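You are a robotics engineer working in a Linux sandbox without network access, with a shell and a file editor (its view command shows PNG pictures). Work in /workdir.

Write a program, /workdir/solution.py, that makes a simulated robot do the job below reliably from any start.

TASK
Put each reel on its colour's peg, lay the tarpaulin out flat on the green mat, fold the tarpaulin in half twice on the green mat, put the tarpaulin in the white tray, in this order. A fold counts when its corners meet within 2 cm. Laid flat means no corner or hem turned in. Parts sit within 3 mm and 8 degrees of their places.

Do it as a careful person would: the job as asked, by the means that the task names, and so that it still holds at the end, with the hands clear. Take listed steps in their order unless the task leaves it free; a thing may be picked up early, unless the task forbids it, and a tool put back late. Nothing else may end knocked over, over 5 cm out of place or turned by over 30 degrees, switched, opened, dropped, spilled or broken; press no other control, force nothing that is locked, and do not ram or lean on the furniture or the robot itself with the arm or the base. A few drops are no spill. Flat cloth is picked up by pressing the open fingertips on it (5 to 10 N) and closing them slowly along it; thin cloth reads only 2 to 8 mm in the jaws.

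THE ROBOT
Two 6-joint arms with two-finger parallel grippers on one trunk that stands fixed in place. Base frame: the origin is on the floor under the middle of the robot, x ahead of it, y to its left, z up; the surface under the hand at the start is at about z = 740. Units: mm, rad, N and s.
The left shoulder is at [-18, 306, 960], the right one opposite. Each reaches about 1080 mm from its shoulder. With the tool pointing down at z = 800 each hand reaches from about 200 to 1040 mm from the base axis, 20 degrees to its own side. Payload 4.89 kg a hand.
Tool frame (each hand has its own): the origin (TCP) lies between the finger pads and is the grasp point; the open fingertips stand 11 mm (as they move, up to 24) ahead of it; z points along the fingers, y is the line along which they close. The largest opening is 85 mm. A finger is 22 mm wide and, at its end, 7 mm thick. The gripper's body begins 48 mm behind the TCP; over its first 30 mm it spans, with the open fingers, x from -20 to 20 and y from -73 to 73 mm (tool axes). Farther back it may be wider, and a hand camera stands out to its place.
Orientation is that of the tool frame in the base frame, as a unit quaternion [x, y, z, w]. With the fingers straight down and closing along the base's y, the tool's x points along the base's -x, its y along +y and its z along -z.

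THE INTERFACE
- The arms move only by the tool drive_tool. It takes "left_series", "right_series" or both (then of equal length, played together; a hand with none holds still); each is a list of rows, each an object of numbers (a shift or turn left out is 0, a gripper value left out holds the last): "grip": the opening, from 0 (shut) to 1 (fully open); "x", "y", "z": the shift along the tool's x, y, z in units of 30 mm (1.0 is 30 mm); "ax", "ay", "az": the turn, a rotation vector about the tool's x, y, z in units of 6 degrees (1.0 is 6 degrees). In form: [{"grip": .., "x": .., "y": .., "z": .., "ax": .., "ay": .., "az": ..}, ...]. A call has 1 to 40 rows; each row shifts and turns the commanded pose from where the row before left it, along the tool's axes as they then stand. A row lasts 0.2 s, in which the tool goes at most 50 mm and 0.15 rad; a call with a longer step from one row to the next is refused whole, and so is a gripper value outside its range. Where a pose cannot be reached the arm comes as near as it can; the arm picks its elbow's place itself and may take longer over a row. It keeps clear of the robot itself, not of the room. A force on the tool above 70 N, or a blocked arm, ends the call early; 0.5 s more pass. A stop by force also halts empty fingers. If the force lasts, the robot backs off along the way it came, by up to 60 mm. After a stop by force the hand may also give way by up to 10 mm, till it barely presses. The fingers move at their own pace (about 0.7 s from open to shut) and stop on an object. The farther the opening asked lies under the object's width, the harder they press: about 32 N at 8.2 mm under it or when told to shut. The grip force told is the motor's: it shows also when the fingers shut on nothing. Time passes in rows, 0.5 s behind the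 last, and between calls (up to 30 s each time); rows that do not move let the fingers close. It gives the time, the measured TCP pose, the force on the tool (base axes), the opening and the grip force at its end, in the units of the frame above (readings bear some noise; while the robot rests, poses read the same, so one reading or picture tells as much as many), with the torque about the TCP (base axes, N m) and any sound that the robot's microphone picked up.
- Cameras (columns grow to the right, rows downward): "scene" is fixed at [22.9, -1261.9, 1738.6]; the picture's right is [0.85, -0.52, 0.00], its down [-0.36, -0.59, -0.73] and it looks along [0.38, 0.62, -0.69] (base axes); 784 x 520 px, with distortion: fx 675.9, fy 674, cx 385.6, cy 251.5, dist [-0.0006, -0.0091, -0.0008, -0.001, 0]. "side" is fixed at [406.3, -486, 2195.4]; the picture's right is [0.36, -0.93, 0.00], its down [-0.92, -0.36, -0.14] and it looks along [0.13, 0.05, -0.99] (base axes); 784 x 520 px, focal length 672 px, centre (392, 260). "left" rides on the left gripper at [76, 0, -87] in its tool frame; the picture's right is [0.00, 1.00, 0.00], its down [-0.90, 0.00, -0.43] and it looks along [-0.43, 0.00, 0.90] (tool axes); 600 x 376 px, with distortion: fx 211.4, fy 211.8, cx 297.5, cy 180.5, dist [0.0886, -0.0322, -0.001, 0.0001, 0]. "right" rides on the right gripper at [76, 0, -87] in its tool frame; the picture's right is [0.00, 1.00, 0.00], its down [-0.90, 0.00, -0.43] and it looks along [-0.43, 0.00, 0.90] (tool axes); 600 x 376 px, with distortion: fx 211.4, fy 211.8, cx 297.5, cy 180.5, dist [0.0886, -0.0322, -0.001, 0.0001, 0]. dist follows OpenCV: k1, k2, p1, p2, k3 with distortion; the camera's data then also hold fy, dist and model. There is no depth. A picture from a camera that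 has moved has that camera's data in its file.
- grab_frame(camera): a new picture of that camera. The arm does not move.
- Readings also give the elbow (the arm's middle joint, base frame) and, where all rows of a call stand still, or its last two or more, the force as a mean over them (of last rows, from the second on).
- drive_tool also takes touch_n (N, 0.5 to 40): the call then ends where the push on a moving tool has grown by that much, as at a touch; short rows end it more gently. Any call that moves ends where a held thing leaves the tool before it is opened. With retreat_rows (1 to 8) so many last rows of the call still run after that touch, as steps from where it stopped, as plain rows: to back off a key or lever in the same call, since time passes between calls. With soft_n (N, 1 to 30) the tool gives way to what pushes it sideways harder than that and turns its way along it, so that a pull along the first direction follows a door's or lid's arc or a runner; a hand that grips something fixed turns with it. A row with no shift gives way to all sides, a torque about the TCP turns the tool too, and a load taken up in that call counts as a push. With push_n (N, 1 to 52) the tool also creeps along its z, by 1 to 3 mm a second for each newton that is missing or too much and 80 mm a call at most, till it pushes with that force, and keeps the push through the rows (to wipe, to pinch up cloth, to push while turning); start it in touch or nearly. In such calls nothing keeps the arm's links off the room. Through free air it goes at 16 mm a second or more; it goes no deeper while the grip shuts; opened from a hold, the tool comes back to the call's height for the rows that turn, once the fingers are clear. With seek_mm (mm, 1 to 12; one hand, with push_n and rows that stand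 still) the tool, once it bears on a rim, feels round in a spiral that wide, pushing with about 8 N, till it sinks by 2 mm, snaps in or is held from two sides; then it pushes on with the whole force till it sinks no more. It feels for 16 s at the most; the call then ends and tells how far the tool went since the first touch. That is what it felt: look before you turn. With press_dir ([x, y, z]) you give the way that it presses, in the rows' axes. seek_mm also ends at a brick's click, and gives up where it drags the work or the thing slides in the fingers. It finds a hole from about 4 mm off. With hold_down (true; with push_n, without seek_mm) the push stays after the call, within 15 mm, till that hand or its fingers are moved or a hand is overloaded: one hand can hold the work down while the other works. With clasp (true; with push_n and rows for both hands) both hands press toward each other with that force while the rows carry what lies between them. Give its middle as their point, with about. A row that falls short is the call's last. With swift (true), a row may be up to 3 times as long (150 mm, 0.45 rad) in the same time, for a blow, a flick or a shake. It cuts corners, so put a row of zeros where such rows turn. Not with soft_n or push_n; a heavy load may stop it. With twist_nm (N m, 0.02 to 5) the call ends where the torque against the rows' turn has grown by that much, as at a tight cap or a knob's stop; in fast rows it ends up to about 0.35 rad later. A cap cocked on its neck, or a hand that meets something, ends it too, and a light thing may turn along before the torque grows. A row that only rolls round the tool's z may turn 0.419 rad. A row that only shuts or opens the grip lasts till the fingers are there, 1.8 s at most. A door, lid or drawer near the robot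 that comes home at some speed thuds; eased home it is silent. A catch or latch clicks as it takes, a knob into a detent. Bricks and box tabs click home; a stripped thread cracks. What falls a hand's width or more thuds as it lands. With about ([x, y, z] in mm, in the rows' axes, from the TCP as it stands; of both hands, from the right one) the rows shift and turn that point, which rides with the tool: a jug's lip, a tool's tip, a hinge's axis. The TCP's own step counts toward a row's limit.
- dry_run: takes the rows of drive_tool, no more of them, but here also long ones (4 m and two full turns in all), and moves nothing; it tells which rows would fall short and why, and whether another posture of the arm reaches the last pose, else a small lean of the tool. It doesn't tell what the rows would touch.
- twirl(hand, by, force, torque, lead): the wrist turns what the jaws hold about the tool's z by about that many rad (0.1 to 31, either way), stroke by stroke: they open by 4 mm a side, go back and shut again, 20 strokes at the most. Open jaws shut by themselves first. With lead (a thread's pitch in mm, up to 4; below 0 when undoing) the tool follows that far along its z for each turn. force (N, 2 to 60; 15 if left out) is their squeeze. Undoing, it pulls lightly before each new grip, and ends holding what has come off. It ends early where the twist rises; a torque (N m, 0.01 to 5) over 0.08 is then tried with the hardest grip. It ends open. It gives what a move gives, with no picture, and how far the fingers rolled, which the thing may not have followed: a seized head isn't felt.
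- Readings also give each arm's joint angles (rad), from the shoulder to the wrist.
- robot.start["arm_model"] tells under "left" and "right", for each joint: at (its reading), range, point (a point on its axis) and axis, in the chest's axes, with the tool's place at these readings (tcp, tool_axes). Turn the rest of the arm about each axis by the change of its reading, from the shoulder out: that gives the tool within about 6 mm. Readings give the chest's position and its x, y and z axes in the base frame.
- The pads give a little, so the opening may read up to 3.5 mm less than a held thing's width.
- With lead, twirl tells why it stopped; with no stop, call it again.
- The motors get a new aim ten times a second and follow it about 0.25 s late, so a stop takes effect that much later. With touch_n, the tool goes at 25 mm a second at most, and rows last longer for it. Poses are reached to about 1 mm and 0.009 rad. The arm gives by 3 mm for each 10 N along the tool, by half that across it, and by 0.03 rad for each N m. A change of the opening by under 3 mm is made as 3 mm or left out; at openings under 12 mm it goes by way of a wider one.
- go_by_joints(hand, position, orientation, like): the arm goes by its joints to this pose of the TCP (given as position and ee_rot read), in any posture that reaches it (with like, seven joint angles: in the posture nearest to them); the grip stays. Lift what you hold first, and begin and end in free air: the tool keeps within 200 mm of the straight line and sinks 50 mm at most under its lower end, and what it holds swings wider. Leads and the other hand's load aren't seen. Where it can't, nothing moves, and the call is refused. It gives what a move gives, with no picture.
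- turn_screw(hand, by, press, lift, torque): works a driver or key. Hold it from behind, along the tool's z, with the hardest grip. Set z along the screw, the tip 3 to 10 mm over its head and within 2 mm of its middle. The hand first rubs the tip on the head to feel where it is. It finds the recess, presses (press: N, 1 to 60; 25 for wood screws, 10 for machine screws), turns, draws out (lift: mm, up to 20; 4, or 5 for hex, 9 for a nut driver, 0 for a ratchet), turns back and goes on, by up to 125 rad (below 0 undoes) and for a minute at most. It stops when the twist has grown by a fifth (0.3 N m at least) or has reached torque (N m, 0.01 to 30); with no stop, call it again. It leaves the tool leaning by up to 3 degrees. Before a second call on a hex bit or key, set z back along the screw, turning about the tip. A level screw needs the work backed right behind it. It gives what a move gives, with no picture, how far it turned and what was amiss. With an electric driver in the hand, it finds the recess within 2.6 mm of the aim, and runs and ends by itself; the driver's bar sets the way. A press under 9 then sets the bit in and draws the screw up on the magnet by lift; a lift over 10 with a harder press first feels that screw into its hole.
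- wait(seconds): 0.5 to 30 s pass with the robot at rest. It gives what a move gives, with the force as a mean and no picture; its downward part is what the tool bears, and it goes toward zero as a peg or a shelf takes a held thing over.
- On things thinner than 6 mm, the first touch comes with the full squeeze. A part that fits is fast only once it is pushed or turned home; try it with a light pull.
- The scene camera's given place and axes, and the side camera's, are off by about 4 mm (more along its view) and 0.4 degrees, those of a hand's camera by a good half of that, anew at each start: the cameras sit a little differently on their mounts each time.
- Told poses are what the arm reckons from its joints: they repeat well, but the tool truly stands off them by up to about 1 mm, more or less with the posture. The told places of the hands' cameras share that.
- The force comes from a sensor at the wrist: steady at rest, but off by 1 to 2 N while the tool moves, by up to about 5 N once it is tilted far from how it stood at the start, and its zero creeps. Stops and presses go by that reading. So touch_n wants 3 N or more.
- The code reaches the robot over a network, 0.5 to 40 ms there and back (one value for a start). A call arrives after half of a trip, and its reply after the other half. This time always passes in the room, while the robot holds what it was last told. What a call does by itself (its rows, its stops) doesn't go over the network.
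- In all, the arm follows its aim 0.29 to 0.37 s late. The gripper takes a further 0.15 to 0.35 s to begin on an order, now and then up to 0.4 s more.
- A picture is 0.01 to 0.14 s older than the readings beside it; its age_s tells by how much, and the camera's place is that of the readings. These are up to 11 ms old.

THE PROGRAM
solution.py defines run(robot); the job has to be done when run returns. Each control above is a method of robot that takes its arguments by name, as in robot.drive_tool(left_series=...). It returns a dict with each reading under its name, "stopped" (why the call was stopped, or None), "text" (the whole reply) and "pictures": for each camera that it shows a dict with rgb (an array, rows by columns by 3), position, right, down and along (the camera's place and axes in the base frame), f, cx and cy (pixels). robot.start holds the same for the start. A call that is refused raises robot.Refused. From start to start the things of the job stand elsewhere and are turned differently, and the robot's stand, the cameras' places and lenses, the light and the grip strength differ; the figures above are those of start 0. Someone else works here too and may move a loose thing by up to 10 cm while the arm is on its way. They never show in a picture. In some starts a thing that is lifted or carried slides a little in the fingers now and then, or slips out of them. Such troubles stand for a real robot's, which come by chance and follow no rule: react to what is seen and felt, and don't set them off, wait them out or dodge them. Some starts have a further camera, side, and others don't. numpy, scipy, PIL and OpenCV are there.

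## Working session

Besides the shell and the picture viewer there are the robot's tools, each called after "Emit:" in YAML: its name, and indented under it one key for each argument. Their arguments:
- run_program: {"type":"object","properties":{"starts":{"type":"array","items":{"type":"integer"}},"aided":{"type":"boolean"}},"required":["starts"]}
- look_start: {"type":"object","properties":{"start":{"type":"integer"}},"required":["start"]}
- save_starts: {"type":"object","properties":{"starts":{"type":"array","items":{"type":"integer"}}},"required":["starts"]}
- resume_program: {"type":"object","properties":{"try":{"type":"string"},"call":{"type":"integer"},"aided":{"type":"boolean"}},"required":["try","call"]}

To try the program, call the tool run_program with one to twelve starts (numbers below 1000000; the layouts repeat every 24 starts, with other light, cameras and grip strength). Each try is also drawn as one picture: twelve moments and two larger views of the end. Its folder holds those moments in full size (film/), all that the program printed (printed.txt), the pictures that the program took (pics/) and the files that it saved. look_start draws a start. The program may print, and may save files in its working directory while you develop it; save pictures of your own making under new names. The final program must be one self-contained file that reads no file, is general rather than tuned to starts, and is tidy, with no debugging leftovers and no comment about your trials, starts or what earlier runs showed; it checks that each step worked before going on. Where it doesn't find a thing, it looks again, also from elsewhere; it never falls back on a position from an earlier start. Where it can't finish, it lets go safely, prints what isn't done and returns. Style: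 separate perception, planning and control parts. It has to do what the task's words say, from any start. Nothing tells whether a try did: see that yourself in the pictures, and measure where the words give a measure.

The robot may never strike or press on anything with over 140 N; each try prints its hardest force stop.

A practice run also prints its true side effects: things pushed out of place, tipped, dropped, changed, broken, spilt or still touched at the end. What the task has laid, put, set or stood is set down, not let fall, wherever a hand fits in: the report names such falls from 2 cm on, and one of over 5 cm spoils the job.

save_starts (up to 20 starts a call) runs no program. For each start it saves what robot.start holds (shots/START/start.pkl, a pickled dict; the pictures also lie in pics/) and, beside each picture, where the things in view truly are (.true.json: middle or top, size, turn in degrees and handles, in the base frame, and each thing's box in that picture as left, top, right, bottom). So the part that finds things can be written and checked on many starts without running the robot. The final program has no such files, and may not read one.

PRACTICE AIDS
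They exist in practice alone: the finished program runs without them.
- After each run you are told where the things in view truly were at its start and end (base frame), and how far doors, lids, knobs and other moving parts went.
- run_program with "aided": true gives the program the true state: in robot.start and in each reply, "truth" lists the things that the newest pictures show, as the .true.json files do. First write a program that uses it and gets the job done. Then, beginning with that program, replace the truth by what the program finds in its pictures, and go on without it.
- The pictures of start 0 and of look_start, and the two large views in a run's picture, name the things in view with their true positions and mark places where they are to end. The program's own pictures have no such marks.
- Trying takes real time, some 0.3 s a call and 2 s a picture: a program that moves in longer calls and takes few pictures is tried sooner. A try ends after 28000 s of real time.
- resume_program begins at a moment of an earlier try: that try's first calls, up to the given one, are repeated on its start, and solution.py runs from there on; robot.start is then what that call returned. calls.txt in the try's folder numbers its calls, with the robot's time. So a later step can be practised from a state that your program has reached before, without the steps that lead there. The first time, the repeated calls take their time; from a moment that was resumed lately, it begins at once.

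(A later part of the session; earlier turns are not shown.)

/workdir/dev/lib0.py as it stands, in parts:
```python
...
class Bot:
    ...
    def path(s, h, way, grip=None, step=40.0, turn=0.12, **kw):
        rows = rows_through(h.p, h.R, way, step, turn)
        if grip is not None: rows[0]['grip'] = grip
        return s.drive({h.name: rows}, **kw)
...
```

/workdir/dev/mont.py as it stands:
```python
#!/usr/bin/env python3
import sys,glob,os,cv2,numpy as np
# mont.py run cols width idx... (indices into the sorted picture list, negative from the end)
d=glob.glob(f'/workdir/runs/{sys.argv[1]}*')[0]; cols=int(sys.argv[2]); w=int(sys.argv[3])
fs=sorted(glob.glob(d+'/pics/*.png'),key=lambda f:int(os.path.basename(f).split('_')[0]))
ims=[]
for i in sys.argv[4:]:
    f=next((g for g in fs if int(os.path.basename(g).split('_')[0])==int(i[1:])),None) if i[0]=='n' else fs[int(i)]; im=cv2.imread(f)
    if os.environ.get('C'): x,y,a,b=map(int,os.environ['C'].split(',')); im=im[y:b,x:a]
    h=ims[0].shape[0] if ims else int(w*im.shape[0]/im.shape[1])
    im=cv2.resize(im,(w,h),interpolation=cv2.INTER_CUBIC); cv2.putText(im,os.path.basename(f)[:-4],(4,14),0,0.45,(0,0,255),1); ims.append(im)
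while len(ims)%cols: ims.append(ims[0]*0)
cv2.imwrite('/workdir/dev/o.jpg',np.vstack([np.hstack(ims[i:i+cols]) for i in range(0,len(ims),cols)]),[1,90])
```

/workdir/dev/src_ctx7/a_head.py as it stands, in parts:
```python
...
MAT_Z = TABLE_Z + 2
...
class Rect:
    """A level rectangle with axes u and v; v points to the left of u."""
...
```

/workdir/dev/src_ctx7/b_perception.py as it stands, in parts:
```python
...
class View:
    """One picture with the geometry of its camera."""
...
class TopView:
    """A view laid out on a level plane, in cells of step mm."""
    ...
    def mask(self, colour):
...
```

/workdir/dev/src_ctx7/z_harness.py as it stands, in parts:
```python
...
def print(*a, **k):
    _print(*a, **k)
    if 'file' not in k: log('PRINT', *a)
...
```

Emit:
run_program:
  starts: [241,242,244,245,247,248,249,263]

```text
start 241: the program ran to its end; ended at 308 s after 168 calls; force stops 0; side effects: none; picture: runs/037_start241/film.png
truly, at the start (base frame, mm): red strap reel middle [747.0, 151.0, 755.0], turned 56.0 degrees; yellow strap reel middle [865.0, 43.0, 755.0], turned 118.0 degrees; green strap reel middle [790.0, 273.0, 755.0], turned -120.0 degrees; black strap reel middle [780.0, 67.0, 755.0], turned -90.0 degrees; tarpaulin middle [736.0, 522.0, 741.0], its own corners [[909.0, 647.0, 710.0], [563.0, 647.0, 757.0], [560.0, 387.0, 742.0], [919.0, 401.0, 743.0]], 98% lying open; green mat top [760.0, 190.0, 742.0], turned -90.0 degrees; white tray top [803.0, -145.0, 745.0], turned -90.0 degrees; white tray middle [765.0, -145.0, 758.0], turned -90.0 degrees; spare servo middle [682.0, -305.0, 750.0], turned -82.0 degrees
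truly, at the end (base frame, mm): red strap reel middle [640.0, -74.0, 758.0], turned 56.0 degrees; yellow strap reel middle [640.0, -123.0, 758.0], turned 118.0 degrees; green strap reel middle [640.0, -172.0, 758.0], turned -120.0 degrees; black strap reel middle [641.0, -221.0, 758.0], turned -90.0 degrees; tarpaulin middle [801.0, -146.0, 750.0], its own corners [[741.0, -58.0, 752.0], [742.0, -63.0, 750.0], [743.0, -57.0, 747.0], [741.0, -60.0, 746.0]], 26% lying open; green mat top [760.0, 190.0, 742.0], turned -90.0 degrees; white tray top [803.0, -146.0, 745.0], turned -90.0 degrees; spare servo middle [682.0, -305.0, 750.0], turned -82.0 degrees; spares box left front ear middle [675.0, -387.0, 741.0], turned to -0.0 degrees (shut 90.0, open 0.0); spares box inner wall middle [616.0, -500.0, 741.0], turned to -0.0 degrees (shut 90.0, open 0.0); spares box wall top middle [645.0, -500.0, 741.0], turned to -0.0 degrees (shut 90.0, open 0.0); spares box front wall middle [675.0, -500.0, 741.0], turned to -0.0 degrees (shut 90.0, open 0.0); spares box left side middle [764.0, -387.0, 741.0], turned to -0.0 degrees (shut 90.0, open 0.0); bearing packet middle [790.0, -305.0, 749.0], turned -96.0 degrees
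truly, parts that move: spares box left front ear turns from 90 (shut) to 0 (open) degrees: -0 at the start, -0 to -0 on the way, -0 at the end; spares box left side turns from 90 (shut) to 0 (open) degrees: -0 at the start, -0 to -0 on the way, -0 at the end; spares box inner wall turns from 90 (shut) to 0 (open) degrees: -0 at the start, -0 to -0 on the way, -0 at the end; spares box wall top turns from 90 (shut) to 0 (open) degrees: -0 at the start, -0 to -0 on the way, -0 at the end; spares box front wall turns from 90 (shut) to 0 (open) degrees: -0 at the start, -0 to -0 on the way, -0 at the end; spares box left back ear turns from 90 (shut) to 0 (open) degrees: 0 at the start, 0 to 0 on the way, 0 at the end; spares box left lid wing turns from 90 (shut) to 0 (open) degrees: 0 at the start, 0 to 0 on the way, 0 at the end; spares box back wall turns from 90 (shut) to 0 (open) degrees: -0 at the start, -0 to -0 on the way, -0 at the end
Done.

start 242: the program ran to its end; ended at 146 s after 112 calls; force stops 0; side effects: none; picture: runs/037_start242/film.png
truly, at the start (base frame, mm): red strap reel middle [742.0, 225.0, 755.0], turned -7.0 degrees; yellow strap reel middle [786.0, 170.0, 755.0], turned -126.0 degrees; green strap reel middle [670.0, 137.0, 755.0], turned -120.0 degrees; black strap reel middle [819.0, 83.0, 755.0], turned 10.0 degrees; tarpaulin middle [671.0, 569.0, 741.0], its own corners [[862.0, 699.0, 742.0], [511.0, 699.0, 743.0], [483.0, 449.0, 741.0], [843.0, 431.0, 743.0]], 100% lying open; green mat top [710.0, 240.0, 742.0], turned -90.0 degrees; white tray top [753.0, -95.0, 745.0], turned -90.0 degrees; white tray middle [715.0, -95.0, 758.0], turned -90.0 degrees; spare servo middle [632.0, -255.0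, 750.0], turned -82.0 degrees; bearing packet middle [740.0, -255.0, 749.0], turned -96.0 degrees
truly, at the end (base frame, mm): red strap reel middle [742.0, 225.0, 755.0], turned -7.0 degrees; yellow strap reel middle [786.0, 170.0, 755.0], turned -126.0 degrees; green strap reel middle [670.0, 137.0, 755.0], turned -120.0 degrees; black strap reel middle [764.0, 43.0, 755.0], turned 14.0 degrees; tarpaulin middle [671.0, 569.0, 741.0], its own corners [[862.0, 699.0, 742.0], [511.0, 699.0, 743.0], [483.0, 449.0, 741.0], [843.0, 431.0, 743.0]], 100% lying open; green mat top [710.0, 240.0, 742.0], turned -90.0 degrees; white tray top [753.0, -95.0, 745.0], turned -90.0 degrees; spare servo middle [632.0, -255.0, 750.0], turned -82.0 degrees; spares box left front ear middle [625.0, -337.0, 741.0], turned to -0.0 degrees (shut 90.0, open 0.0); spares box inner wall middle [566.0, -450.0, 741.0], turned to -0.0 degrees (shut 90.0, open 0.0); spares box wall top middle [595.0, -450.0, 741.0], turned to -0.0 degrees (shut 90.0, open 0.0); spares box front wall middle [625.0, -450.0, 741.0], turned to -0.0 degrees (shut 90.0, open 0.0); spares box left side middle [714.0, -337.0, 741.0], turned to -0.0 degrees (shut 90.0, open 0.0); bearing packet middle [740.0, -255.0, 749.0], turned -96.0 degrees; spares box middle [714.0, -450.0, 741.0], turned -90.0 degrees; spares box right front ear middle [625.0, -563.0, 741.0], turned to -0.0 degrees (shut 90.0, open 0.0)
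truly, parts that move: spares box left front ear turns from 90 (shut) to 0 (open) degrees: -0 at the start, -0 to -0 on the way, -0 at the end; spares box left side turns from 90 (shut) to 0 (open) degrees: -0 at the start, -0 to -0 on the way, -0 at the end; spares box inner wall turns from 90 (shut) to 0 (open) degrees: -0 at the start, -0 to -0 on the way, -0 at the end; spares box wall top turns from 90 (shut) to 0 (open) degrees: -0 at the start, -0 to -0 on the way, -0 at the end; spares box front wall turns from 90 (shut) to 0 (open) degrees: -0 at the start, -0 to -0 on the way, -0 at the end; spares box left back ear turns from 90 (shut) to 0 (open) degrees: 0 at the start, 0 to 0 on the way, 0 at the end; spares box left lid wing turns from 90 (shut) to 0 (open) degrees: 0 at the start, 0 to 0 on the way, 0 at the end; spares box right front ear turns from 90 (shut) to 0 (open) degrees: -0 at the start, -0 to -0 on the way, -0 at the end
The black reel: stopped in row 5 (left hand): the held thing left the tool; the commanded pose is now the measured one.
The black reel: it is no longer where it was seen.
The black reel: it is no longer where it was seen.
The black reel: it is no longer where it was seen.
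The black reel: it is no longer where it was seen.
The black reel: it was not found.
The black reel: it was not found.
The black reel: it is no longer where it was seen.
Stopped: the black reel could not be put on its peg.
Not done: the black reel on its peg; the green reel on its peg; the yellow reel on its peg; the red reel on its peg; laying the tarpaulin out; the first fold; the second fold; the tarpaulin in the tray.

start 244: the program ran to its end; ended at 329 s after 179 calls; force stops 0; side effects: none; picture: runs/037_start244/film.png
truly, at the start (base frame, mm): red strap reel middle [800.0, 205.0, 755.0], turned 14.0 degrees; yellow strap reel middle [726.0, 212.0, 755.0], turned -153.0 degrees; green strap reel middle [841.0, 105.0, 755.0], turned 78.0 degrees; black strap reel middle [631.0, 281.0, 755.0], turned 128.0 degrees; tarpaulin middle [714.0, 602.0, 741.0], its own corners [[901.0, 741.0, 738.0], [541.0, 741.0, 739.0], [532.0, 471.0, 744.0], [893.0, 472.0, 743.0]], 100% lying open; green mat top [710.0, 290.0, 742.0], turned -90.0 degrees; white tray top [753.0, -45.0, 745.0], turned -90.0 degrees; white tray middle [715.0, -45.0, 758.0], turned -90.0 degrees; spare servo middle [632.0, -205.0, 750.0], turned -82.0 degrees; bearing packet middle [740.0, -205.0, 749.0], turned -96.0 degrees; spares box left front ear middle [625.0, -287.0, 741.0], turned to -0.0 degrees (shut 90.0, open 0.0); spares box left side middle [714.0, -287.0, 741.0], turned to -0.0 degrees (shut 90.0, open 0.0)
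truly, at the end (base frame, mm): red strap reel middle [591.0, 28.0, 758.0], turned 15.0 degrees; yellow strap reel middle [590.0, -22.0, 758.0], turned 176.0 degrees; green strap reel middle [590.0, -71.0, 758.0], turned 77.0 degrees; black strap reel middle [590.0, -120.0, 758.0], turned 128.0 degrees; tarpaulin middle [750.0, -42.0, 752.0], its own corners [[688.0, 46.0, 749.0], [689.0, 37.0, 747.0], [692.0, 45.0, 746.0], [706.0, 41.0, 746.0]], 25% lying open; green mat top [710.0, 290.0, 742.0], turned -90.0 degrees; white tray top [753.0, -45.0, 745.0], turned -90.0 degrees; spare servo middle [632.0, -205.0, 750.0], turned -82.0 degrees; spares box left front ear middle [625.0, -287.0, 741.0], turned to -0.0 degrees (shut 90.0, open 0.0); spares box inner wall middle [566.0, -400.0, 741.0], turned to -0.0 degrees (shut 90.0, open 0.0); spares box wall top middle [595.0, -400.0, 741.0], turned to -0.0 degrees (shut 90.0, open 0.0); spares box front wall middle [625.0, -400.0, 741.0], turned to -0.0 degrees (shut 90.0, open 0.0); spares box left side middle [714.0, -287.0, 741.0], turned to -0.0 degrees (shut 90.0, open 0.0); bearing packet middle [740.0, -205.0, 749.0], turned -96.0 degrees; spares box middle [714.0, -400.0, 741.0], turned -90.0 degrees
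truly, parts that move: spares box left front ear turns from 90 (shut) to 0 (open) degrees: -0 at the start, -0 to -0 on the way, -0 at the end; spares box left side turns from 90 (shut) to 0 (open) degrees: -0 at the start, -0 to -0 on the way, -0 at the end; spares box inner wall turns from 90 (shut) to 0 (open) degrees: -0 at the start, -0 to -0 on the way, -0 at the end; spares box wall top turns from 90 (shut) to 0 (open) degrees: -0 at the start, -0 to -0 on the way, -0 at the end; spares box front wall turns from 90 (shut) to 0 (open) degrees: -0 at the start, -0 to -0 on the way, -0 at the end; spares box left back ear turns from 90 (shut) to 0 (open) degrees: 0 at the start, 0 to 0 on the way, 0 at the end; spares box left lid wing turns from 90 (shut) to 0 (open) degrees: 0 at the start, 0 to 0 on the way, 0 at the end; spares box back wall turns from 90 (shut) to 0 (open) degrees: -0 at the start, -0 to -0 on the way, -0 at the end
The red reel: the fingers missed it.
Done.

start 245: the program ran to its end; ended at 241 s after 146 calls; force stops 0; side effects: none; picture: runs/037_start245/film.png
truly, at the start (base frame, mm): red strap reel middle [605.0, 229.0, 755.0], turned 138.0 degrees; yellow strap reel middle [571.0, 157.0, 755.0], turned -148.0 degrees; green strap reel middle [695.0, 210.0, 755.0], turned -138.0 degrees; black strap reel middle [743.0, 138.0, 755.0], turned 52.0 degrees; tarpaulin middle [664.0, 613.0, 741.0], its own corners [[843.0, 749.0, 758.0], [490.0, 748.0, 739.0], [485.0, 478.0, 744.0], [846.0, 488.0, 742.0]], 100% lying open; green mat top [660.0, 290.0, 742.0], turned -90.0 degrees; white tray top [703.0, -45.0, 745.0], turned -90.0 degrees; white tray middle [665.0, -45.0, 758.0], turned -90.0 degrees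; spare servo middle [582.0, -205.0, 750.0], turned -82.0 degrees; bearing packet middle [690.0, -205.0, 749.0], turned -96.0 degrees; spares box left front ear middle [575.0, -287.0, 741.0], turned to -0.0 degrees (shut 90.0, open 0.0); spares box left side middle [664.0, -287.0, 741.0], turned to -0.0 degrees (shut 90.0, open 0.0)
truly, at the end (base frame, mm): red strap reel middle [540.0, 28.0, 758.0], turned 138.0 degrees; yellow strap reel middle [540.0, -21.0, 758.0], turned -148.0 degrees; green strap reel middle [540.0, -70.0, 758.0], turned -138.0 degrees; black strap reel middle [540.0, -118.0, 758.0], turned 52.0 degrees; tarpaulin middle [563.0, 196.0, 743.0], its own corners [[428.0, 98.0, 734.0], [436.0, 102.0, 737.0], [703.0, 119.0, 745.0], [695.0, 122.0, 743.0]], 52% lying open; green mat top [660.0, 290.0, 742.0], turned -90.0 degrees; white tray top [703.0, -45.0, 745.0], turned -90.0 degrees; spare servo middle [582.0, -205.0, 750.0], turned -82.0 degrees
truly, parts that move: spares box left front ear turns from 90 (shut) to 0 (open) degrees: -0 at the start, -0 to -0 on the way, -0 at the end; spares box left side turns from 90 (shut) to 0 (open) degrees: -0 at the start, -0 to -0 on the way, -0 at the end; spares box inner wall turns from 90 (shut) to 0 (open) degrees: -0 at the start, -0 to -0 on the way, -0 at the end; spares box wall top turns from 90 (shut) to 0 (open) degrees: -0 at the start, -0 to -0 on the way, -0 at the end; spares box front wall turns from 90 (shut) to 0 (open) degrees: -0 at the start, -0 to -0 on the way, -0 at the end; spares box left back ear turns from 90 (shut) to 0 (open) degrees: 0 at the start, 0 to 0 on the way, 0 at the end; spares box left lid wing turns from 90 (shut) to 0 (open) degrees: 0 at the start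, 0 to 0 on the way, 0 at the end; spares box right side turns from 90 (shut) to 0 (open) degrees: -0 at the start, -0 to -0 on the way, -0 at the end
Stopped: a hand did not get under the hem.
Not done: the second fold; the tarpaulin in the tray.

start 247: the program ran to its end; ended at 307 s after 167 calls; force stops 0; side effects: none; picture: runs/037_start247/film.png
truly, at the start (base frame, mm): red strap reel middle [814.0, 46.0, 755.0], turned 126.0 degrees; yellow strap reel middle [698.0, 188.0, 755.0], turned 93.0 degrees; green strap reel middle [709.0, 120.0, 755.0], turned 126.0 degrees; black strap reel middle [641.0, 100.0, 755.0], turned -12.0 degrees; tarpaulin middle [796.0, 516.0, 741.0], its own corners [[959.0, 640.0, 723.0], [620.0, 648.0, 740.0], [621.0, 378.0, 744.0], [980.0, 396.0, 741.0]], 100% lying open; green mat top [760.0, 190.0, 742.0], turned -90.0 degrees; white tray top [803.0, -145.0, 745.0], turned -90.0 degrees; white tray middle [765.0, -145.0, 758.0], turned -90.0 degrees; spare servo middle [682.0, -305.0, 750.0], turned -82.0 degrees; bearing packet middle [790.0, -305.0, 749.0], turned -96.0 degrees
truly, at the end (base frame, mm): red strap reel middle [641.0, -72.0, 758.0], turned 120.0 degrees; yellow strap reel middle [640.0, -122.0, 758.0], turned 93.0 degrees; green strap reel middle [640.0, -170.0, 758.0], turned 126.0 degrees; black strap reel middle [641.0, -219.0, 758.0], turned 18.0 degrees; tarpaulin middle [800.0, -147.0, 751.0], its own corners [[743.0, -56.0, 750.0], [742.0, -62.0, 749.0], [745.0, -61.0, 748.0], [734.0, -65.0, 746.0]], 27% lying open; green mat top [760.0, 190.0, 742.0], turned -90.0 degrees; white tray top [803.0, -145.0, 745.0], turned -90.0 degrees; spare servo middle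 [682.0, -305.0, 750.0], turned -82.0 degrees; spares box left front ear middle [675.0, -387.0, 741.0], turned to -0.0 degrees (shut 90.0, open 0.0); spares box inner wall middle [616.0, -500.0, 741.0], turned to -0.0 degrees (shut 90.0, open 0.0); spares box wall top middle [645.0, -500.0, 741.0], turned to -0.0 degrees (shut 90.0, open 0.0); spares box front wall middle [675.0, -500.0, 741.0], turned to -0.0 degrees (shut 90.0, open 0.0); spares box left side middle [764.0, -387.0, 741.0], turned to -0.0 degrees (shut 90.0, open 0.0); bearing packet middle [790.0, -305.0, 749.0], turned -96.0 degrees
truly, parts that move: spares box left front ear turns from 90 (shut) to 0 (open) degrees: -0 at the start, -0 to -0 on the way, -0 at the end; spares box left side turns from 90 (shut) to 0 (open) degrees: -0 at the start, -0 to -0 on the way, -0 at the end; spares box inner wall turns from 90 (shut) to 0 (open) degrees: -0 at the start, -0 to -0 on the way, -0 at the end; spares box wall top turns from 90 (shut) to 0 (open) degrees: -0 at the start, -0 to -0 on the way, -0 at the end; spares box front wall turns from 90 (shut) to 0 (open) degrees: -0 at the start, -0 to -0 on the way, -0 at the end; spares box left back ear turns from 90 (shut) to 0 (open) degrees: 0 at the start, 0 to 0 on the way, 0 at the end; spares box left lid wing turns from 90 (shut) to 0 (open) degrees: 0 at the start, 0 to 0 on the way, 0 at the end; spares box right front ear turns from 90 (shut) to 0 (open) degrees: -0 at the start, -0 to -0 on the way, -0 at the end
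Done.

start 248: the program ran to its end; ended at 304 s after 166 calls; force stops 0; side effects: none; picture: runs/037_start248/film.png
truly, at the start (base frame, mm): red strap reel middle [565.0, 49.0, 755.0], turned -35.0 degrees; yellow strap reel middle [624.0, 29.0, 755.0], turned 26.0 degrees; green strap reel middle [508.0, 63.0, 755.0], turned -41.0 degrees; black strap reel middle [523.0, 128.0, 755.0], turned -4.0 degrees; tarpaulin middle [512.0, 473.0, 741.0], its own corners [[688.0, 595.0, 727.0], [359.0, 597.0, 713.0], [326.0, 350.0, 738.0], [687.0, 341.0, 744.0]], 98% lying open; green mat top [560.0, 140.0, 742.0], turned -90.0 degrees; white tray top [603.0, -195.0, 745.0], turned -90.0 degrees; white tray middle [565.0, -195.0, 758.0], turned -90.0 degrees; bearing packet middle [590.0, -355.0, 749.0], turned -96.0 degrees; spare servo middle [482.0, -355.0, 750.0], turned -82.0 degrees; spares box left side middle [564.0, -437.0, 741.0], turned to -0.0 degrees (shut 90.0, open 0.0); spares box left front ear middle [475.0, -437.0, 741.0], turned to -0.0 degrees (shut 90.0, open 0.0); spares box left back ear middle [652.0, -437.0, 741.0], turned to 0.0 degrees (shut 90.0, open 0.0)
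truly, at the end (base frame, mm): red strap reel middle [441.0, -121.0, 758.0], turned -36.0 degrees; yellow strap reel middle [441.0, -171.0, 758.0], turned -18.0 degrees; green strap reel middle [441.0, -220.0, 758.0], turned -86.0 degrees; black strap reel middle [440.0, -269.0, 758.0], turned -4.0 degrees; tarpaulin middle [602.0, -191.0, 753.0], its own corners [[545.0, -102.0, 748.0], [544.0, -112.0, 748.0], [545.0, -105.0, 746.0], [557.0, -107.0, 746.0]], 25% lying open; green mat top [560.0, 140.0, 742.0], turned -90.0 degrees; white tray top [603.0, -195.0, 745.0], turned -90.0 degrees; spares box left front ear middle [475.0, -437.0, 741.0], turned to -0.0 degrees (shut 90.0, open 0.0); spare servo middle [482.0, -355.0, 750.0], turned -82.0 degrees; spares box front wall middle [475.0, -550.0, 741.0], turned to -0.0 degrees (shut 90.0, open 0.0); spares box wall top middle [445.0, -550.0, 741.0], turned to -0.0 degrees (shut 90.0, open 0.0); spares box inner wall middle [416.0, -550.0, 741.0], turned to -0.0 degrees (shut 90.0, open 0.0); spares box left side middle [564.0, -437.0, 741.0], turned to -0.0 degrees (shut 90.0, open 0.0); spares box middle [564.0, -550.0, 741.0], turned -90.0 degrees; bearing packet middle [590.0, -355.0, 749.0], turned -96.0 degrees; spares box left back ear middle [652.0, -437.0, 741.0], turned to 0.0 degrees (shut 90.0, open 0.0)
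truly, parts that move: spares box left side turns from 90 (shut) to 0 (open) degrees: -0 at the start, -0 to -0 on the way, -0 at the end; spares box left front ear turns from 90 (shut) to 0 (open) degrees: -0 at the start, -0 to -0 on the way, -0 at the end; spares box left back ear turns from 90 (shut) to 0 (open) degrees: 0 at the start, 0 to 0 on the way, 0 at the end; spares box inner wall turns from 90 (shut) to 0 (open) degrees: -0 at the start, -0 to -0 on the way, -0 at the end; spares box wall top turns from 90 (shut) to 0 (open) degrees: -0 at the start, -0 to -0 on the way, -0 at the end; spares box front wall turns from 90 (shut) to 0 (open) degrees: -0 at the start, -0 to -0 on the way, -0 at the end; spares box left lid wing turns from 90 (shut) to 0 (open) degrees: 0 at the start, 0 to 0 on the way, 0 at the end; spares box right front ear turns from 90 (shut) to 0 (open) degrees: -0 at the start, -0 to -0 on the way, -0 at the end
Done.

start 249: the program ran to its end; ended at 332 s after 181 calls; force stops 0; side effects: none; picture: runs/037_start249/film.png
truly, at the start (base frame, mm): red strap reel middle [661.0, 23.0, 755.0], turned -153.0 degrees; yellow strap reel middle [770.0, 134.0, 755.0], turned 167.0 degrees; green strap reel middle [615.0, 103.0, 755.0], turned 127.0 degrees; black strap reel middle [768.0, -3.0, 755.0], turned 47.0 degrees; tarpaulin middle [662.0, 459.0, 741.0], its own corners [[853.0, 591.0, 736.0], [494.0, 596.0, 734.0], [476.0, 336.0, 740.0], [836.0, 325.0, 743.0]], 100% lying open; green mat top [710.0, 140.0, 742.0], turned -90.0 degrees; white tray top [753.0, -195.0, 745.0], turned -90.0 degrees; white tray middle [715.0, -195.0, 758.0], turned -90.0 degrees; spare servo middle [632.0,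 -355.0, 750.0], turned -82.0 degrees; bearing packet middle [740.0, -355.0, 749.0], turned -96.0 degrees
truly, at the end (base frame, mm): red strap reel middle [590.0, -122.0, 758.0], turned -153.0 degrees; yellow strap reel middle [590.0, -171.0, 758.0], turned 167.0 degrees; green strap reel middle [590.0, -220.0, 758.0], turned -139.0 degrees; black strap reel middle [590.0, -269.0, 758.0], turned 46.0 degrees; tarpaulin middle [752.0, -194.0, 753.0], its own corners [[695.0, -106.0, 748.0], [693.0, -115.0, 748.0], [695.0, -108.0, 747.0], [703.0, -110.0, 746.0]], 25% lying open; green mat top [710.0, 140.0, 742.0], turned -90.0 degrees; white tray top [753.0, -195.0, 745.0], turned -90.0 degrees; spare servo middle [632.0, -355.0, 750.0], turned -82.0 degrees; spares box left front ear middle [625.0, -437.0, 741.0], turned to -0.0 degrees (shut 90.0, open 0.0); spares box inner wall middle [566.0, -550.0, 741.0], turned to -0.0 degrees (shut 90.0, open 0.0); spares box wall top middle [595.0, -550.0, 741.0], turned to -0.0 degrees (shut 90.0, open 0.0); spares box front wall middle [625.0, -550.0, 741.0], turned to -0.0 degrees (shut 90.0, open 0.0); spares box left side middle [714.0, -437.0, 741.0], turned to -0.0 degrees (shut 90.0, open 0.0); bearing packet middle [740.0, -355.0, 749.0], turned -96.0 degrees; spares box middle [714.0, -550.0, 741.0], turned -90.0 degrees; white tray middle [715.0, -195.0, 758.0], turned -90.0 degrees
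truly, parts that move: spares box left front ear turns from 90 (shut) to 0 (open) degrees: -0 at the start, -0 to -0 on the way, -0 at the end; spares box left side turns from 90 (shut) to 0 (open) degrees: -0 at the start, -0 to -0 on the way, -0 at the end; spares box inner wall turns from 90 (shut) to 0 (open) degrees: -0 at the start, -0 to -0 on the way, -0 at the end; spares box wall top turns from 90 (shut) to 0 (open) degrees: -0 at the start, -0 to -0 on the way, -0 at the end; spares box front wall turns from 90 (shut) to 0 (open) degrees: -0 at the start, -0 to -0 on the way, -0 at the end; spares box left back ear turns from 90 (shut) to 0 (open) degrees: 0 at the start, 0 to 0 on the way, 0 at the end; spares box left lid wing turns from 90 (shut) to 0 (open) degrees: 0 at the start, 0 to 0 on the way, 0 at the end; spares box right front ear turns from 90 (shut) to 0 (open) degrees: -0 at the start, -0 to -0 on the way, -0 at the end
The green reel: it is no longer where it was seen.
Stopped: it does not lie neatly folded in the tray.
Not done: the tarpaulin in the tray.

start 263: the program ran to its end; ended at 524 s after 310 calls; force stops 0; side effects: none; picture: runs/037_start263/film.png
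truly, at the start (base frame, mm): red strap reel middle [778.0, 66.0, 755.0], turned -133.0 degrees; yellow strap reel middle [866.0, 92.0, 755.0], turned 13.0 degrees; green strap reel middle [810.0, 181.0, 755.0], turned 76.0 degrees; black strap reel middle [829.0, 263.0, 755.0], turned 41.0 degrees; tarpaulin middle [824.0, 571.0, 741.0], its own corners [[1013.0, 699.0, 754.0], [662.0, 697.0, 740.0], [637.0, 450.0, 744.0], [998.0, 434.0, 742.0]], 100% lying open; green mat top [810.0, 240.0, 742.0], turned -90.0 degrees; white tray top [853.0, -95.0, 745.0], turned -90.0 degrees; spare servo middle [732.0, -255.0, 750.0], turned -82.0 degrees; white tray middle [815.0, -95.0, 758.0], turned -90.0 degrees; spares box left front ear middle [725.0, -337.0, 741.0], turned to -0.0 degrees (shut 90.0, open 0.0); bearing packet middle [840.0, -255.0, 749.0], turned -96.0 degrees; spares box left side middle [814.0, -337.0, 741.0], turned to -0.0 degrees (shut 90.0, open 0.0); spares box inner wall middle [666.0, -450.0, 741.0], turned to -0.0 degrees (shut 90.0, open 0.0)
truly, at the end (base frame, mm): red strap reel middle [690.0, -23.0, 758.0], turned -133.0 degrees; yellow strap reel middle [691.0, -71.0, 758.0], turned 14.0 degrees; green strap reel middle [691.0, -121.0, 758.0], turned 72.0 degrees; black strap reel middle [690.0, -169.0, 758.0], turned 42.0 degrees; tarpaulin middle [777.0, 224.0, 746.0], its own corners [[918.0, 67.0, 743.0], [908.0, 371.0, 743.0], [640.0, 367.0, 744.0], [648.0, 76.0, 743.0]], 86% lying open; green mat top [810.0, 240.0, 742.0], turned -90.0 degrees; white tray top [853.0, -95.0, 745.0], turned -90.0 degrees
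truly, parts that move: spares box left front ear turns from 90 (shut) to 0 (open) degrees: -0 at the start, -0 to -0 on the way, -0 at the end; spares box left side turns from 90 (shut) to 0 (open) degrees: -0 at the start, -0 to -0 on the way, -0 at the end; spares box inner wall turns from 90 (shut) to 0 (open) degrees: -0 at the start, -0 to -0 on the way, -0 at the end; spares box wall top turns from 90 (shut) to 0 (open) degrees: -0 at the start, -0 to -0 on the way, -0 at the end; spares box front wall turns from 90 (shut) to 0 (open) degrees: -0 at the start, -0 to -0 on the way, -0 at the end; spares box left back ear turns from 90 (shut) to 0 (open) degrees: 0 at the start, 0 to 0 on the way, 0 at the end; spares box left lid wing turns from 90 (shut) to 0 (open) degrees: 0 at the start, 0 to 0 on the way, 0 at the end
The green reel: the fingers missed it.
Stopped: the hands got no even hold of the tarpaulin.
Not done: the first fold; the second fold; the tarpaulin in the tray.
```

```bash
cd /workdir; sed -n '24,75p' runs/037_start242/log.txt | cut -c1-150 | grep -v "rows {}" ; ls runs/037_start242/pics | head -30 | tr '\n' ' '; echo; tail -22 runs/037_start245/log.txt | cut -c1-230
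```

```text
SURVEY mat [[708.5 239. ] 0.0 [330. 410.]] limit 425 bay [[752.5 -91.1] -0.1 [240. 198.]] tray [[714.5 -91. ] -0.1 [330. 210.]] {'red': array([742.2, 
  #22 grab left
TAKE left [819.2  82.6 771. ] 90.0 true []
  #24 t47.5 r81 4 rows {'touch_n': 8} ('l', [819.6, 83.1, 771.6], [-0.8, -0.2, 0.4], 50.4) 
PRINT The black reel: stopped in row 5 (left hand): the held thing left the tool; the commanded pose is now the measured one.
  #30 grab left
  #32 grab left
  #34 grab left
  #36 grab left
  #38 grab left
  #40 grab left
PRINT The black reel: it is no longer where it was seen.
  #42 grab left
  #44 grab left
  #46 grab left
  #48 grab left
  #50 grab left
  #52 grab left
  #54 grab left
  #56 grab left
PRINT The black reel: it is no longer where it was seen.
  #58 grab left
  #60 grab left
  #62 grab left
  #64 grab left
  #66 grab left
000_left.json 000_left.png 000_right.json 000_right.png 000_scene.json 000_scene.png 000_side.json 000_side.png 003_left.json 003_left.png 006_right.json 006_right.png 008_right.json 008_right.png 011_right.json 011_right.png 013_right.json 013_right.png 017_left.json 017_left.png 020_left.json 020_left.png 022_left.json 022_left.png 025_left.json 025_left.png 028_left.json 028_left.png 038_left.json 038_left.png 
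SHEET 1 [[572.1 204.2] 2.3 [273.4 178.8]] exp [[561.7 195.4] 2.6 [274.  179.1]] [[435, 108], [711, 122], [706, 303], [436, 284]]
SLIDE {'left': (array([504.9, 201.6]), array([494.8, 192.4]))} [[561.7 195.5] 2.7 [274.  178.8]]
  #132 t220.6 r550 9 rows {} ('l', [505.3, 201.4, 827.9], [-1.2, -0.3, 0.7], 42.4) 
  #133 t221.8 r552 3 rows {} ('l', [505.8, 201.2, 771.6], [-0.8, -0.1, 0.5], 42.4) 
  #134 t223.1 r556 3 rows {'push_n': 5.0} ('l', [505.5, 201.4, 767.4], [-0.4, -0.6, 0.2], 42.4) 
PRESS 42.0 5.0 {'l': (array([-0.4, -0.6,  0.2]), array([-97., -74., -20.]), np.float64(3.1), -2)}
  #135 t223.9 r559 1 rows {'push_n': 5.0} ('l', [494.4, 192.8, 766.2], [0.6, -0.2, 2.4], 42.8) 
  #136 t225.1 r564 3 rows {} ('l', [494.6, 192.4, 825.3], [-0.7, 0.0, -0.1], 42.8) 
  #137 t227.6 r566 9 rows {} ('l', [559.7, 194.8, 1064.4], [-1.1, -0.8, 0.0], 85.2) 
  #138 grab left
SHEET 1 [[564.  198.3] 3.0 [270.4 175.1]] exp [[561.7 195.5] 2.7 [274.  178.8]] [[430, 103], [701, 118], [696, 299], [429, 273]]
  dry every row is in reach
  dry every row is in reach
  #139 t231.4 r572 15 rows {} ('l', [425.6, 253.3, 841.4], [-1.2, -0.2, 0.1], 85.2) ('r', [423.6, 123.0, 840.0], [-1.6, -1.1, -1.2], 85.2) 
  #140 t233.4 r576 10 rows {} ('l', [427.7, 252.6, 746.1], [-1.0, -0.5, -0.4], 85.2) ('r', [429.0, 122.9, 740.8], [-1.9, -0.8, -1.5], 85.2) 
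PRINT Stopped: a hand did not get under the hem.
PRINT Not done: the second fold; the tarpaulin in the tray.
  #141 t234.7 r578 3 rows {} ('l', [427.9, 251.9, 811.4], [-0.8, -0.5, -1.1], 85.2) 
  #142 t237.7 r582 12 rows {} ('l', [433.2, 250.1, 1041.0], [-0.8, -0.4, 0.4], 85.2) 
  #143 t238.9 r585 3 rows {} ('r', [429.1, 122.9, 812.8], [-1.5, -0.9, -1.8], 85.2) 
  #144 t241.4 r588 9 rows {} ('r', [288.0, -80.7, 1039.2], [-0.1, 0.2, -0.5], 85.2) 
END 22:21:50 241.4
```

```bash
cd /workdir; grep -E "^(SHEET|SLIDE|PINCH|TENT|TAUT|PRINT)" runs/037_start263/log.txt | sed 's/np.float64//g; s/array//g; s/  */ /g' | cut -c1-260 | head -40; grep -E "^(SHEET 2|OFFS|HOLD)" runs/037_start249/log.txt | sed 's/np.float64//g; s/array//g; s/  */ /g' | cut -c1-200
```

```text
PRINT The green reel: the fingers missed it.
SLIDE {'left': (([960.2, 467.3]), ([696. , 94.3]))} [[796.9 235.9] 0.0 [270. 360.]]
SHEET 0 [[819.5 271.5] 11.5 [268.6 356. ]] exp [[796.9 235.9] 0.0 [270. 360.]] [[725, 73], [992, 123], [912, 467], [649, 423]]
SLIDE {'left': (([848.3, 130.4]), ([799.2, 92. ]))} [[800.2 236. ] -0.4 [268.6 356. ]]
SHEET 0 [[810.1 243.3] 5.6 [267. 355.8]] exp [[800.2 236. ] -0.4 [268.6 356. ]] [[697, 55], [964, 78], [923, 429], [657, 411]]
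PINCH True {'left': (([924.4, 255.1]), 6, ([3., 0.]), 2.3, ([3.7, 0.4, 2.9])), 'right': (([678.8, 229.7]), 6, ([4., 0.]), 3.2, ([4.2, 1.5, 4.1]))} dir -84.1 [-93.6 121.3]
TAUT 3.0000000000000004 [-4. 0.1 0.6] [ 4.2 -0.8 0. ]
TENT 0 seen [[-9.2, -12.4], [-8.3, 5.1]] true None span 251.6 open [2.3, 2.3]
SHEET 0 [[813.8 240.1] 7.0 [269.3 297.6]] exp [[810.1 243.3] 5.6 [267. 355.8]] [[702, 79], [970, 107], [926, 399], [658, 376]]
SLIDE {'left': (([802.5, 360.2]), ([797.4, 394.1])), 'right': (([833.5, 120.8]), ([838.5, 86.9]))} [[813.8 240.1] 7.0 [270. 360.]]
SHEET 0 [[813.1 239.9] 7.3 [268.7 352.7]] exp [[813.8 240.1] 7.0 [270. 360.]] [[705, 51], [973, 80], [920, 427], [654, 402]]
SLIDE {'right': (([731.6, 86. ]), ([697.3, 93. ]))} [[797.8 235.2] -0.0 [268.7 352.7]]
SHEET 0 [[796.8 234.9] 0.7 [268.7 350.7]] exp [[797.8 235.2] -0.0 [268.7 352.7]] [[667, 62], [937, 57], [926, 411], [658, 410]]
SLIDE {'left': (([743.4, 382.1]), ([743.1, 390.3])), 'right': (([751.9, 88.6]), ([752.2, 80.4]))} [[796.8 234.9] 0.7 [270. 360.]]
SHEET 0 [[797.8 229.9] 0.6 [268.5 353.1]] exp [[796.8 234.9] 0.7 [270. 360.]] [[668, 54], [938, 53], [926, 403], [659, 409]]
PINCH True {'left': (([912.4, 231.8]), 1, ([3., 0.]), 5.5, ([ 2.8, -1.1, 2.6])), 'right': (([668.9, 227.8]), 1, ([3., 0.]), 2.3, ([3.9, 0.4, 3.7]))} dir -89.1 [-58. 155.5]
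TAUT 4.0 [-3.4 -0.4 1.3] [ 3.4 -0.4 -0.3]
TENT 0 seen [[-8.6, -11.3], [-8.9, 5.1]] true None span 249.3 open [2.3, 2.3]
SHEET 0 [[793.4 228.4] 1.6 [268.6 296.1]] exp [[797.8 229.9] 0.6 [268.5 353.1]] [[667, 83], [936, 78], [920, 379], [651, 373]]
SLIDE {'left': (([772.8, 348. ]), ([770.9, 383.2])), 'right': (([785.4, 108.8]), ([787.3, 73.6]))} [[793.4 228.4] 1.6 [270. 360.]]
SHEET 0 [[794.7 225.7] 1.7 [267.8 352.7]] exp [[793.4 228.4] 1.6 [270. 360.]] [[669, 49], [938, 50], [919, 402], [652, 402]]
PINCH True {'left': (([908.5, 229.8]), 2, ([2., 0.]), 2.3, ([ 2.9, -0. , 2.5])), 'right': (([666.7, 221.2]), 2, ([3., 0.]), 9.9, ([4. , 0.4, 3.6]))} dir -88.0 [-75.6 137.7]
TAUT 5.0 [-3.5 -0.2 0.7] [ 3.6 -1. 1.1]
TENT 0 seen [[-4.1, -9.2], [-3.4, 16.7]] true None span 249.1 open [2.3, 9.9]
SHEET 0 [[793.4 222. ] 2.2 [267.9 291.8]] exp [[794.7 225.7] 1.7 [267.8 352.7]] [[669, 80], [936, 73], [918, 375], [650, 361]]
SLIDE {'left': (([763. , 338.5]), ([760.6, 376.4])), 'right': (([777.5, 105. ]), ([779.9, 67. ]))} [[793.4 222. ] 2.2 [270. 360.]]
SHEET 0 [[793.8 217.6] 2.4 [268.5 352.7]] exp [[793.4 222. ] 2.2 [270. 360.]] [[670, 40], [939, 43], [917, 396], [649, 391]]
PINCH True {'left': (([909.5, 223.2]), 3, ([3., 0.]), 4.8, ([ 3. , -0.7, 2.9])), 'right': (([666.8, 211.4]), 3, ([2., 0.]), 10.8, ([3.3, 0.3, 3.3]))} dir -87.2 [-75.6 137.7]
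TAUT 4.999999999999999 [-3.1 -0.1 1.4] [ 2.5 -0.5 -0.2]
TENT 0 seen [[-1.1, -10.7], [-1.3, 19.0]] true None span 251.8 open [2.3, 10.8]
SHEET 0 [[791.1 215.8] 1.9 [267.8 295.2]] exp [[793.8 217.6] 2.4 [268.5 352.7]] [[666, 74], [934, 63], [916, 370], [648, 357]]
SLIDE {'left': (([755.9, 333.8]), ([753.7, 370.4])), 'right': (([770.1, 97.6]), ([772.3, 60.9]))} [[791.1 215.8] 1.9 [270. 360.]]
SHEET 0 [[792.5 208.5] 2.1 [269. 347.9]] exp [[791.1 215.8] 1.9 [270. 360.]] [[668, 37], [938, 32], [916, 387], [648, 378]]
SLIDE {'left': (([697.8, 351.3]), ([697.2, 362.5])), 'right': (([714.5, 64.3]), ([715.1, 53.1]))} [[792.5 208.5] 2.1 [270. 360.]]
SHEET 0 [[793.7 204.6] 2.7 [269.1 354.4]] exp [[792.5 208.5] 2.1 [270. 360.]] [[671, 23], [941, 32], [916, 383], [648, 380]]
SLIDE {'left': (([686.5, 342.9]), ([688. , 365.4]))} [[787.4 221.5] -0.5 [269.1 354.4]]
SHEET 0 [[788.1 220.8] -0.4 [269.3 352.7]] exp [[787.4 221.5] -0.5 [269.1 354.4]] [[656, 47], [925, 42], [920, 391], [651, 403]]
SLIDE {'left': (([856.7, 365.9]), ([856.6, 373.5])), 'right': (([856.3, 71. ]), ([856.4, 63.5]))} [[788.1 220.8] -0.4 [270. 360.]]
SHEET 0 [[787.9 216. ] -0.7 [268.2 353.6]] exp [[788.1 220.8] -0.4 [270. 360.]] [[654, 45], [924, 34], [920, 388], [653, 397]]
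PINCH True {'left': (([904.1, 215.2]), 0, ([ 2., -0.]), 2.3, ([ 3.2, -0.6, 2.7])), 'right': (([660.1, 216.8]), 0, ([ 3., -0.]), 10.3, ([ 4.3, -0.1, 3.5]))} dir -90.4 [-75.7 138.1]
HOLD True {'left': ([65.2, -0. ]), 'right': ([-65.2, 0. ])} open [2.5, 2.8]
OFFS -1 [-1.5 2. ] other [20.5 8. ] flap 23.5 lean -0.2
SHEET 2 [[682.9 54.2] 3.7 [134.9 186.2]] exp [[672.2 49.4] 7.6 [136.8 170.4]] [[621, -47], [753, -31], [747, 151], [610, 143]]
SHEET 2 [[684.6 49.3] -179.8 [136.9 180.1]] exp [[682.9 54.2] 183.7 [134.9 186.2]] [[750, 140], [619, 139], [614, -40], [756, -41]]
SHEET 2 [[546.5 40.1] 1.8 [126.2 179.5]] exp [[539.4 39.8] -0.0 [136.9 180.1]] [[489, -49], [612, -50], [607, 132], [478, 128]]
HOLD True {'left': ([68.5, -0. ]), 'right': ([-68.5, -0. ])} open [4.8, 4.0]
SHEET 2 [[ 743.7 -198.5] -4.7 [104. 189.5]] exp [[ 753.9 -198.7] -0.1 [136.9 179.2]] [[689, -289], [777, -296], [815, -103], [694, -106]]
```

```bash
cd /workdir; for r in 037_start244 037_start248 037_start247 037_start249 034_start13; do grep -A4 -m1 -E "^  dry" runs/$r/log.txt | grep rows | cut -c1-170; done; python3 dev/mont.py 037_start242 3 500 n38 n40 n42 n44 n46 n48 2>&1 || ls runs/037_start242/pics | grep png | tr '\n' ' '
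```

```text
  #130 t234.3 r611 15 rows {} ('l', [475.4, 259.0, 841.2], [2.3, -2.1, -0.2], 85.2) ('r', [476.9, 125.6, 841.2], [0.9, 0.3, 0.5], 85.2) 
  #131 t236.9 r615 10 rows {} ('l', [518.4, 258.9, 740.7], [2.0, -1.6, -0.2], 85.2) ('r', [520.1, 126.5, 740.4], [0.4, 1.1, 0.3], 85.2) 
  #132 t238.8 r623 6 rows {} ('l', [520.3, 258.1, 776.4], [2.3, -1.4, -0.2], 85.2) ('r', [520.9, 126.1, 777.4], [0.8, 1.0, 0.3], 85.2) 
  #120 t211.8 r497 15 rows {} ('l', [326.0, 102.8, 839.6], [1.0, 2.4, 1.3], 85.2) ('r', [325.5, -28.0, 841.3], [1.9, -0.8, 2.4], 85.2) 
  #121 t214.5 r500 10 rows {} ('l', [367.2, 102.7, 741.5], [0.6, 2.6, 1.3], 85.2) ('r', [369.4, -27.8, 740.8], [1.4, -0.9, 1.7], 85.2) 
  #122 t216.3 r507 6 rows {} ('l', [370.0, 103.6, 775.9], [0.5, 2.8, 0.7], 85.2) ('r', [369.9, -27.1, 777.1], [1.3, -1.2, 1.2], 85.2) 
  #122 t216.0 r533 15 rows {} ('l', [524.6, 153.4, 841.2], [0.1, -0.4, 0.5], 85.1) ('r', [525.7, 23.9, 841.6], [1.5, -0.1, -1.5], 85.1) 
  #123 t218.7 r536 10 rows {} ('l', [568.4, 154.5, 739.8], [0.0, -0.4, 0.0], 85.1) ('r', [568.4, 24.5, 741.3], [1.0, -0.2, -1.6], 85.1) 
  #124 t220.6 r544 6 rows {} ('l', [569.0, 152.9, 776.7], [0.2, -0.5, 0.0], 85.1) ('r', [569.9, 24.7, 776.4], [0.8, -0.1, -1.9], 85.1) 
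  #133 t237.2 r577 15 rows {} ('l', [474.4, 104.6, 840.8], [0.2, 0.1, 0.1], 85.2) ('r', [474.8, -25.9, 841.6], [1.5, -0.2, 0.6], 85.2) 
  #134 t239.9 r580 10 rows {} ('l', [516.8, 105.6, 740.4], [-0.4, 0.1, -0.6], 85.2) ('r', [518.3, -25.4, 739.9], [0.7, 0.0, 0.4], 85.2) 
  #135 t241.8 r588 6 rows {} ('l', [519.2, 104.8, 776.6], [0.0, 0.1, -0.7], 85.2) ('r', [519.7, -26.0, 777.2], [1.2, 0.0, 0.5], 85.2) 
  #120 t209.7 r707 15 rows {} ('l', [422.8, 159.3, 841.7], [1.2, -0.9, 0.8], 85.0) ('r', [423.9, 26.3, 841.8], [0.9, -1.9, 2.1], 85.0) 
  #121 t212.4 r714 10 rows {} ('l', [467.0, 159.7, 740.4], [0.9, -0.7, 0.2], 85.0) ('r', [469.0, 24.8, 740.2], [0.8, -1.7, 1.9], 85.0) 
  #122 t214.2 r729 6 rows {} ('l', [468.4, 158.4, 776.6], [0.7, -0.4, -0.3], 85.0) ('r', [469.5, 25.2, 777.3], [1.1, -1.0, 1.3], 85.0) 
[ WARN:0@0.039] global loadsave.cpp:275 findDecoder imread_(''): can't open/read file: check file path/integrity
Traceback (most recent call last):
  File "/workdir/dev/mont.py", line 11, in <module>
    im=cv2.resize(im,(w,h),interpolation=cv2.INTER_CUBIC); cv2.putText(im,os.path.basename(f)[:-4],(4,14),0,0.45,(0,0,255),1); ims.append(im)
cv2.error: OpenCV(4.12.0) /io/opencv/modules/imgproc/src/resize.cpp:4208: error: (-215:Assertion failed) !ssize.empty() in function 'resize'

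000_left.png 000_right.png 000_scene.png 000_side.png 003_left.png 006_right.png 008_right.png 011_right.png 013_right.png 017_left.png 020_left.png 022_left.png 025_left.png 028_left.png 038_left.png 040_left.png 042_left.png 045_left.png 047_left.png 049_left.png 052_left.png 054_left.png 056_left.png 059_left.png 061_left.png 064_left.png 066_left.png 068_left.png 071_left.png 073_left.png 075_left.png 077_left.png 080_left.png 082_left.png 085_left.png 087_left.png 089_left.png 091_left.png 094_left.png 096_left.png 098_left.png 101_left.png 103_left.png 105_left.png 108_left.png 110_left.png 112_left.png 114_left.png 117_left.png 119_left.png 121_left.png 123_left.png 126_left.png 128_left.png 130_left.png 
```

```bash
cd /workdir; ls runs/037_start245; tail -8 runs/037_start245/calls.txt | cut -c1-600; python3 dev/mont.py 037_start242 3 500 n38 n40 n42 n45 n47 n49
```

```text
calls.txt
film
film.png
log.txt
pics
printed.txt
solution.py
139 227.8 s dry_run
140 227.8 s dry_run
141 231.4 s drive_tool
142 233.4 s drive_tool
143 234.7 s drive_tool
144 237.7 s drive_tool
145 238.9 s drive_tool
146 241.4 s drive_tool
```

View /workdir/dev/o.jpg

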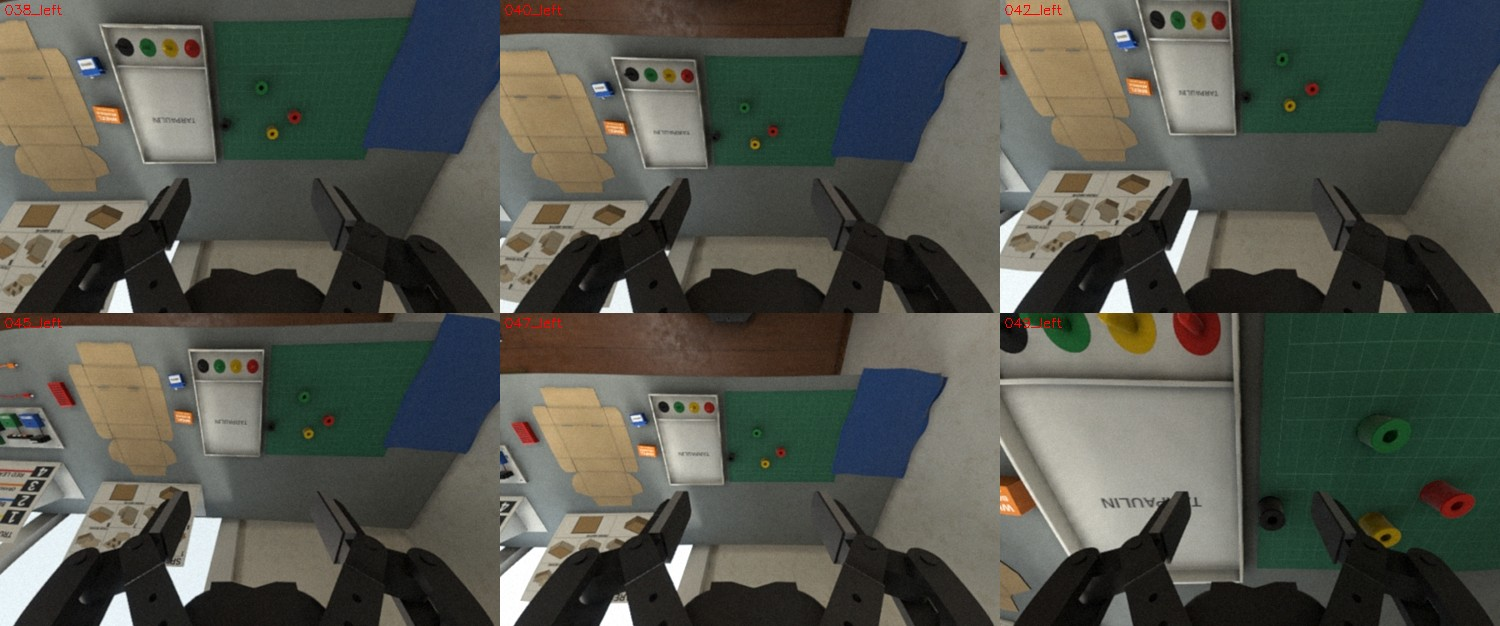

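```bash
cd /workdir; cat dev/lp.py; cat > dev/t20.py <<'E'
exec(open('/workdir/dev/lp.py').read())
def load(f):
    j=json.load(open(f[:-4]+'.json')); j['rgb']=cv2.imread(f)[...,::-1]; return View(os.path.basename(f)[4:-4],j)
ims=[]
for n in ('038','042','047','049'):
    v=load(f'runs/037_start242/pics/{n}_left.png')
    top=TopView(v,Rect((764,43),0.0,(200,200)),MAT_Z+13,1.0)
    b=top.rgb.max(-1); s=1-top.rgb.min(-1)/b
    print(n, 'reel',np.percentile(b[90:110,90:110],[10,50,90]).round(2), np.percentile(s[90:110,90:110],[10,50,90]).round(2),'shadow',np.percentile(b[20:60,72:88],[10,50,90]).round(2), v.mat_brightness)
    ims.append(np.vstack([np.clip(top.rgb[...,::-1]*120,0,255)]+[np.dstack([m*255.]*3) for m in (top.mask('black'),top.mask('black')&(b<0.5))]))
cv2.imwrite('dev/o.jpg',np.hstack(ims))
E
python3 dev/t20.py
```

```text
import sys,pickle,json,glob,time,os
exec(''.join(open(f).read() for f in sorted(glob.glob('/workdir/dev/src/[a-e]_*.py'))))
np.set_printoptions(precision=2,suppress=True,linewidth=200)
def pic(f):
    f=f.replace('.png',''); d=json.load(open(f+'.json')); d['rgb']=cv2.imread(f+'.png')[:,:,::-1].copy()
    return View(f.split('_')[-1],d)
def show(ims,cols=None,name='dev/o.jpg'):
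    ims=[np.uint8(np.clip(i if i.ndim==3 else np.repeat(i[...,None],3,2),0,1)*255)[:,:,::-1] for i in map(np.float32,ims)]
    h=max(i.shape[0] for i in ims); w=max(i.shape[1] for i in ims)
    ims=[cv2.copyMakeBorder(i,0,h-i.shape[0]+2,0,w-i.shape[1]+2,0) for i in ims]; cols=cols or len(ims)
    while len(ims)%cols: ims.append(np.zeros_like(ims[0]))
    cv2.imwrite('/workdir/'+name,np.vstack([np.hstack(ims[i:i+cols]) for i in range(0,len(ims),cols)]),[1,92])
038 reel [0.1  0.33 0.43] [0.03 0.08 0.36] shadow [0.39 0.52 0.71] 0.2654607892036438
042 reel [0.1  0.32 0.4 ] [0.03 0.08 0.34] shadow [0.5  0.57 0.66] 0.263990193605423
047 reel [0.11 0.35 0.42] [0.02 0.08 0.21] shadow [0.64 0.68 0.78] 0.29438236355781555
049 reel [0.07 0.31 0.38] [0.06 0.13 0.27] shadow [0.47 0.68 0.76] 0.24193139374256134[ WARN:0@0.417] global loadsave.cpp:1063 imwrite_ Unsupported depth image for selected encoder is fallbacked to CV_8U.
```

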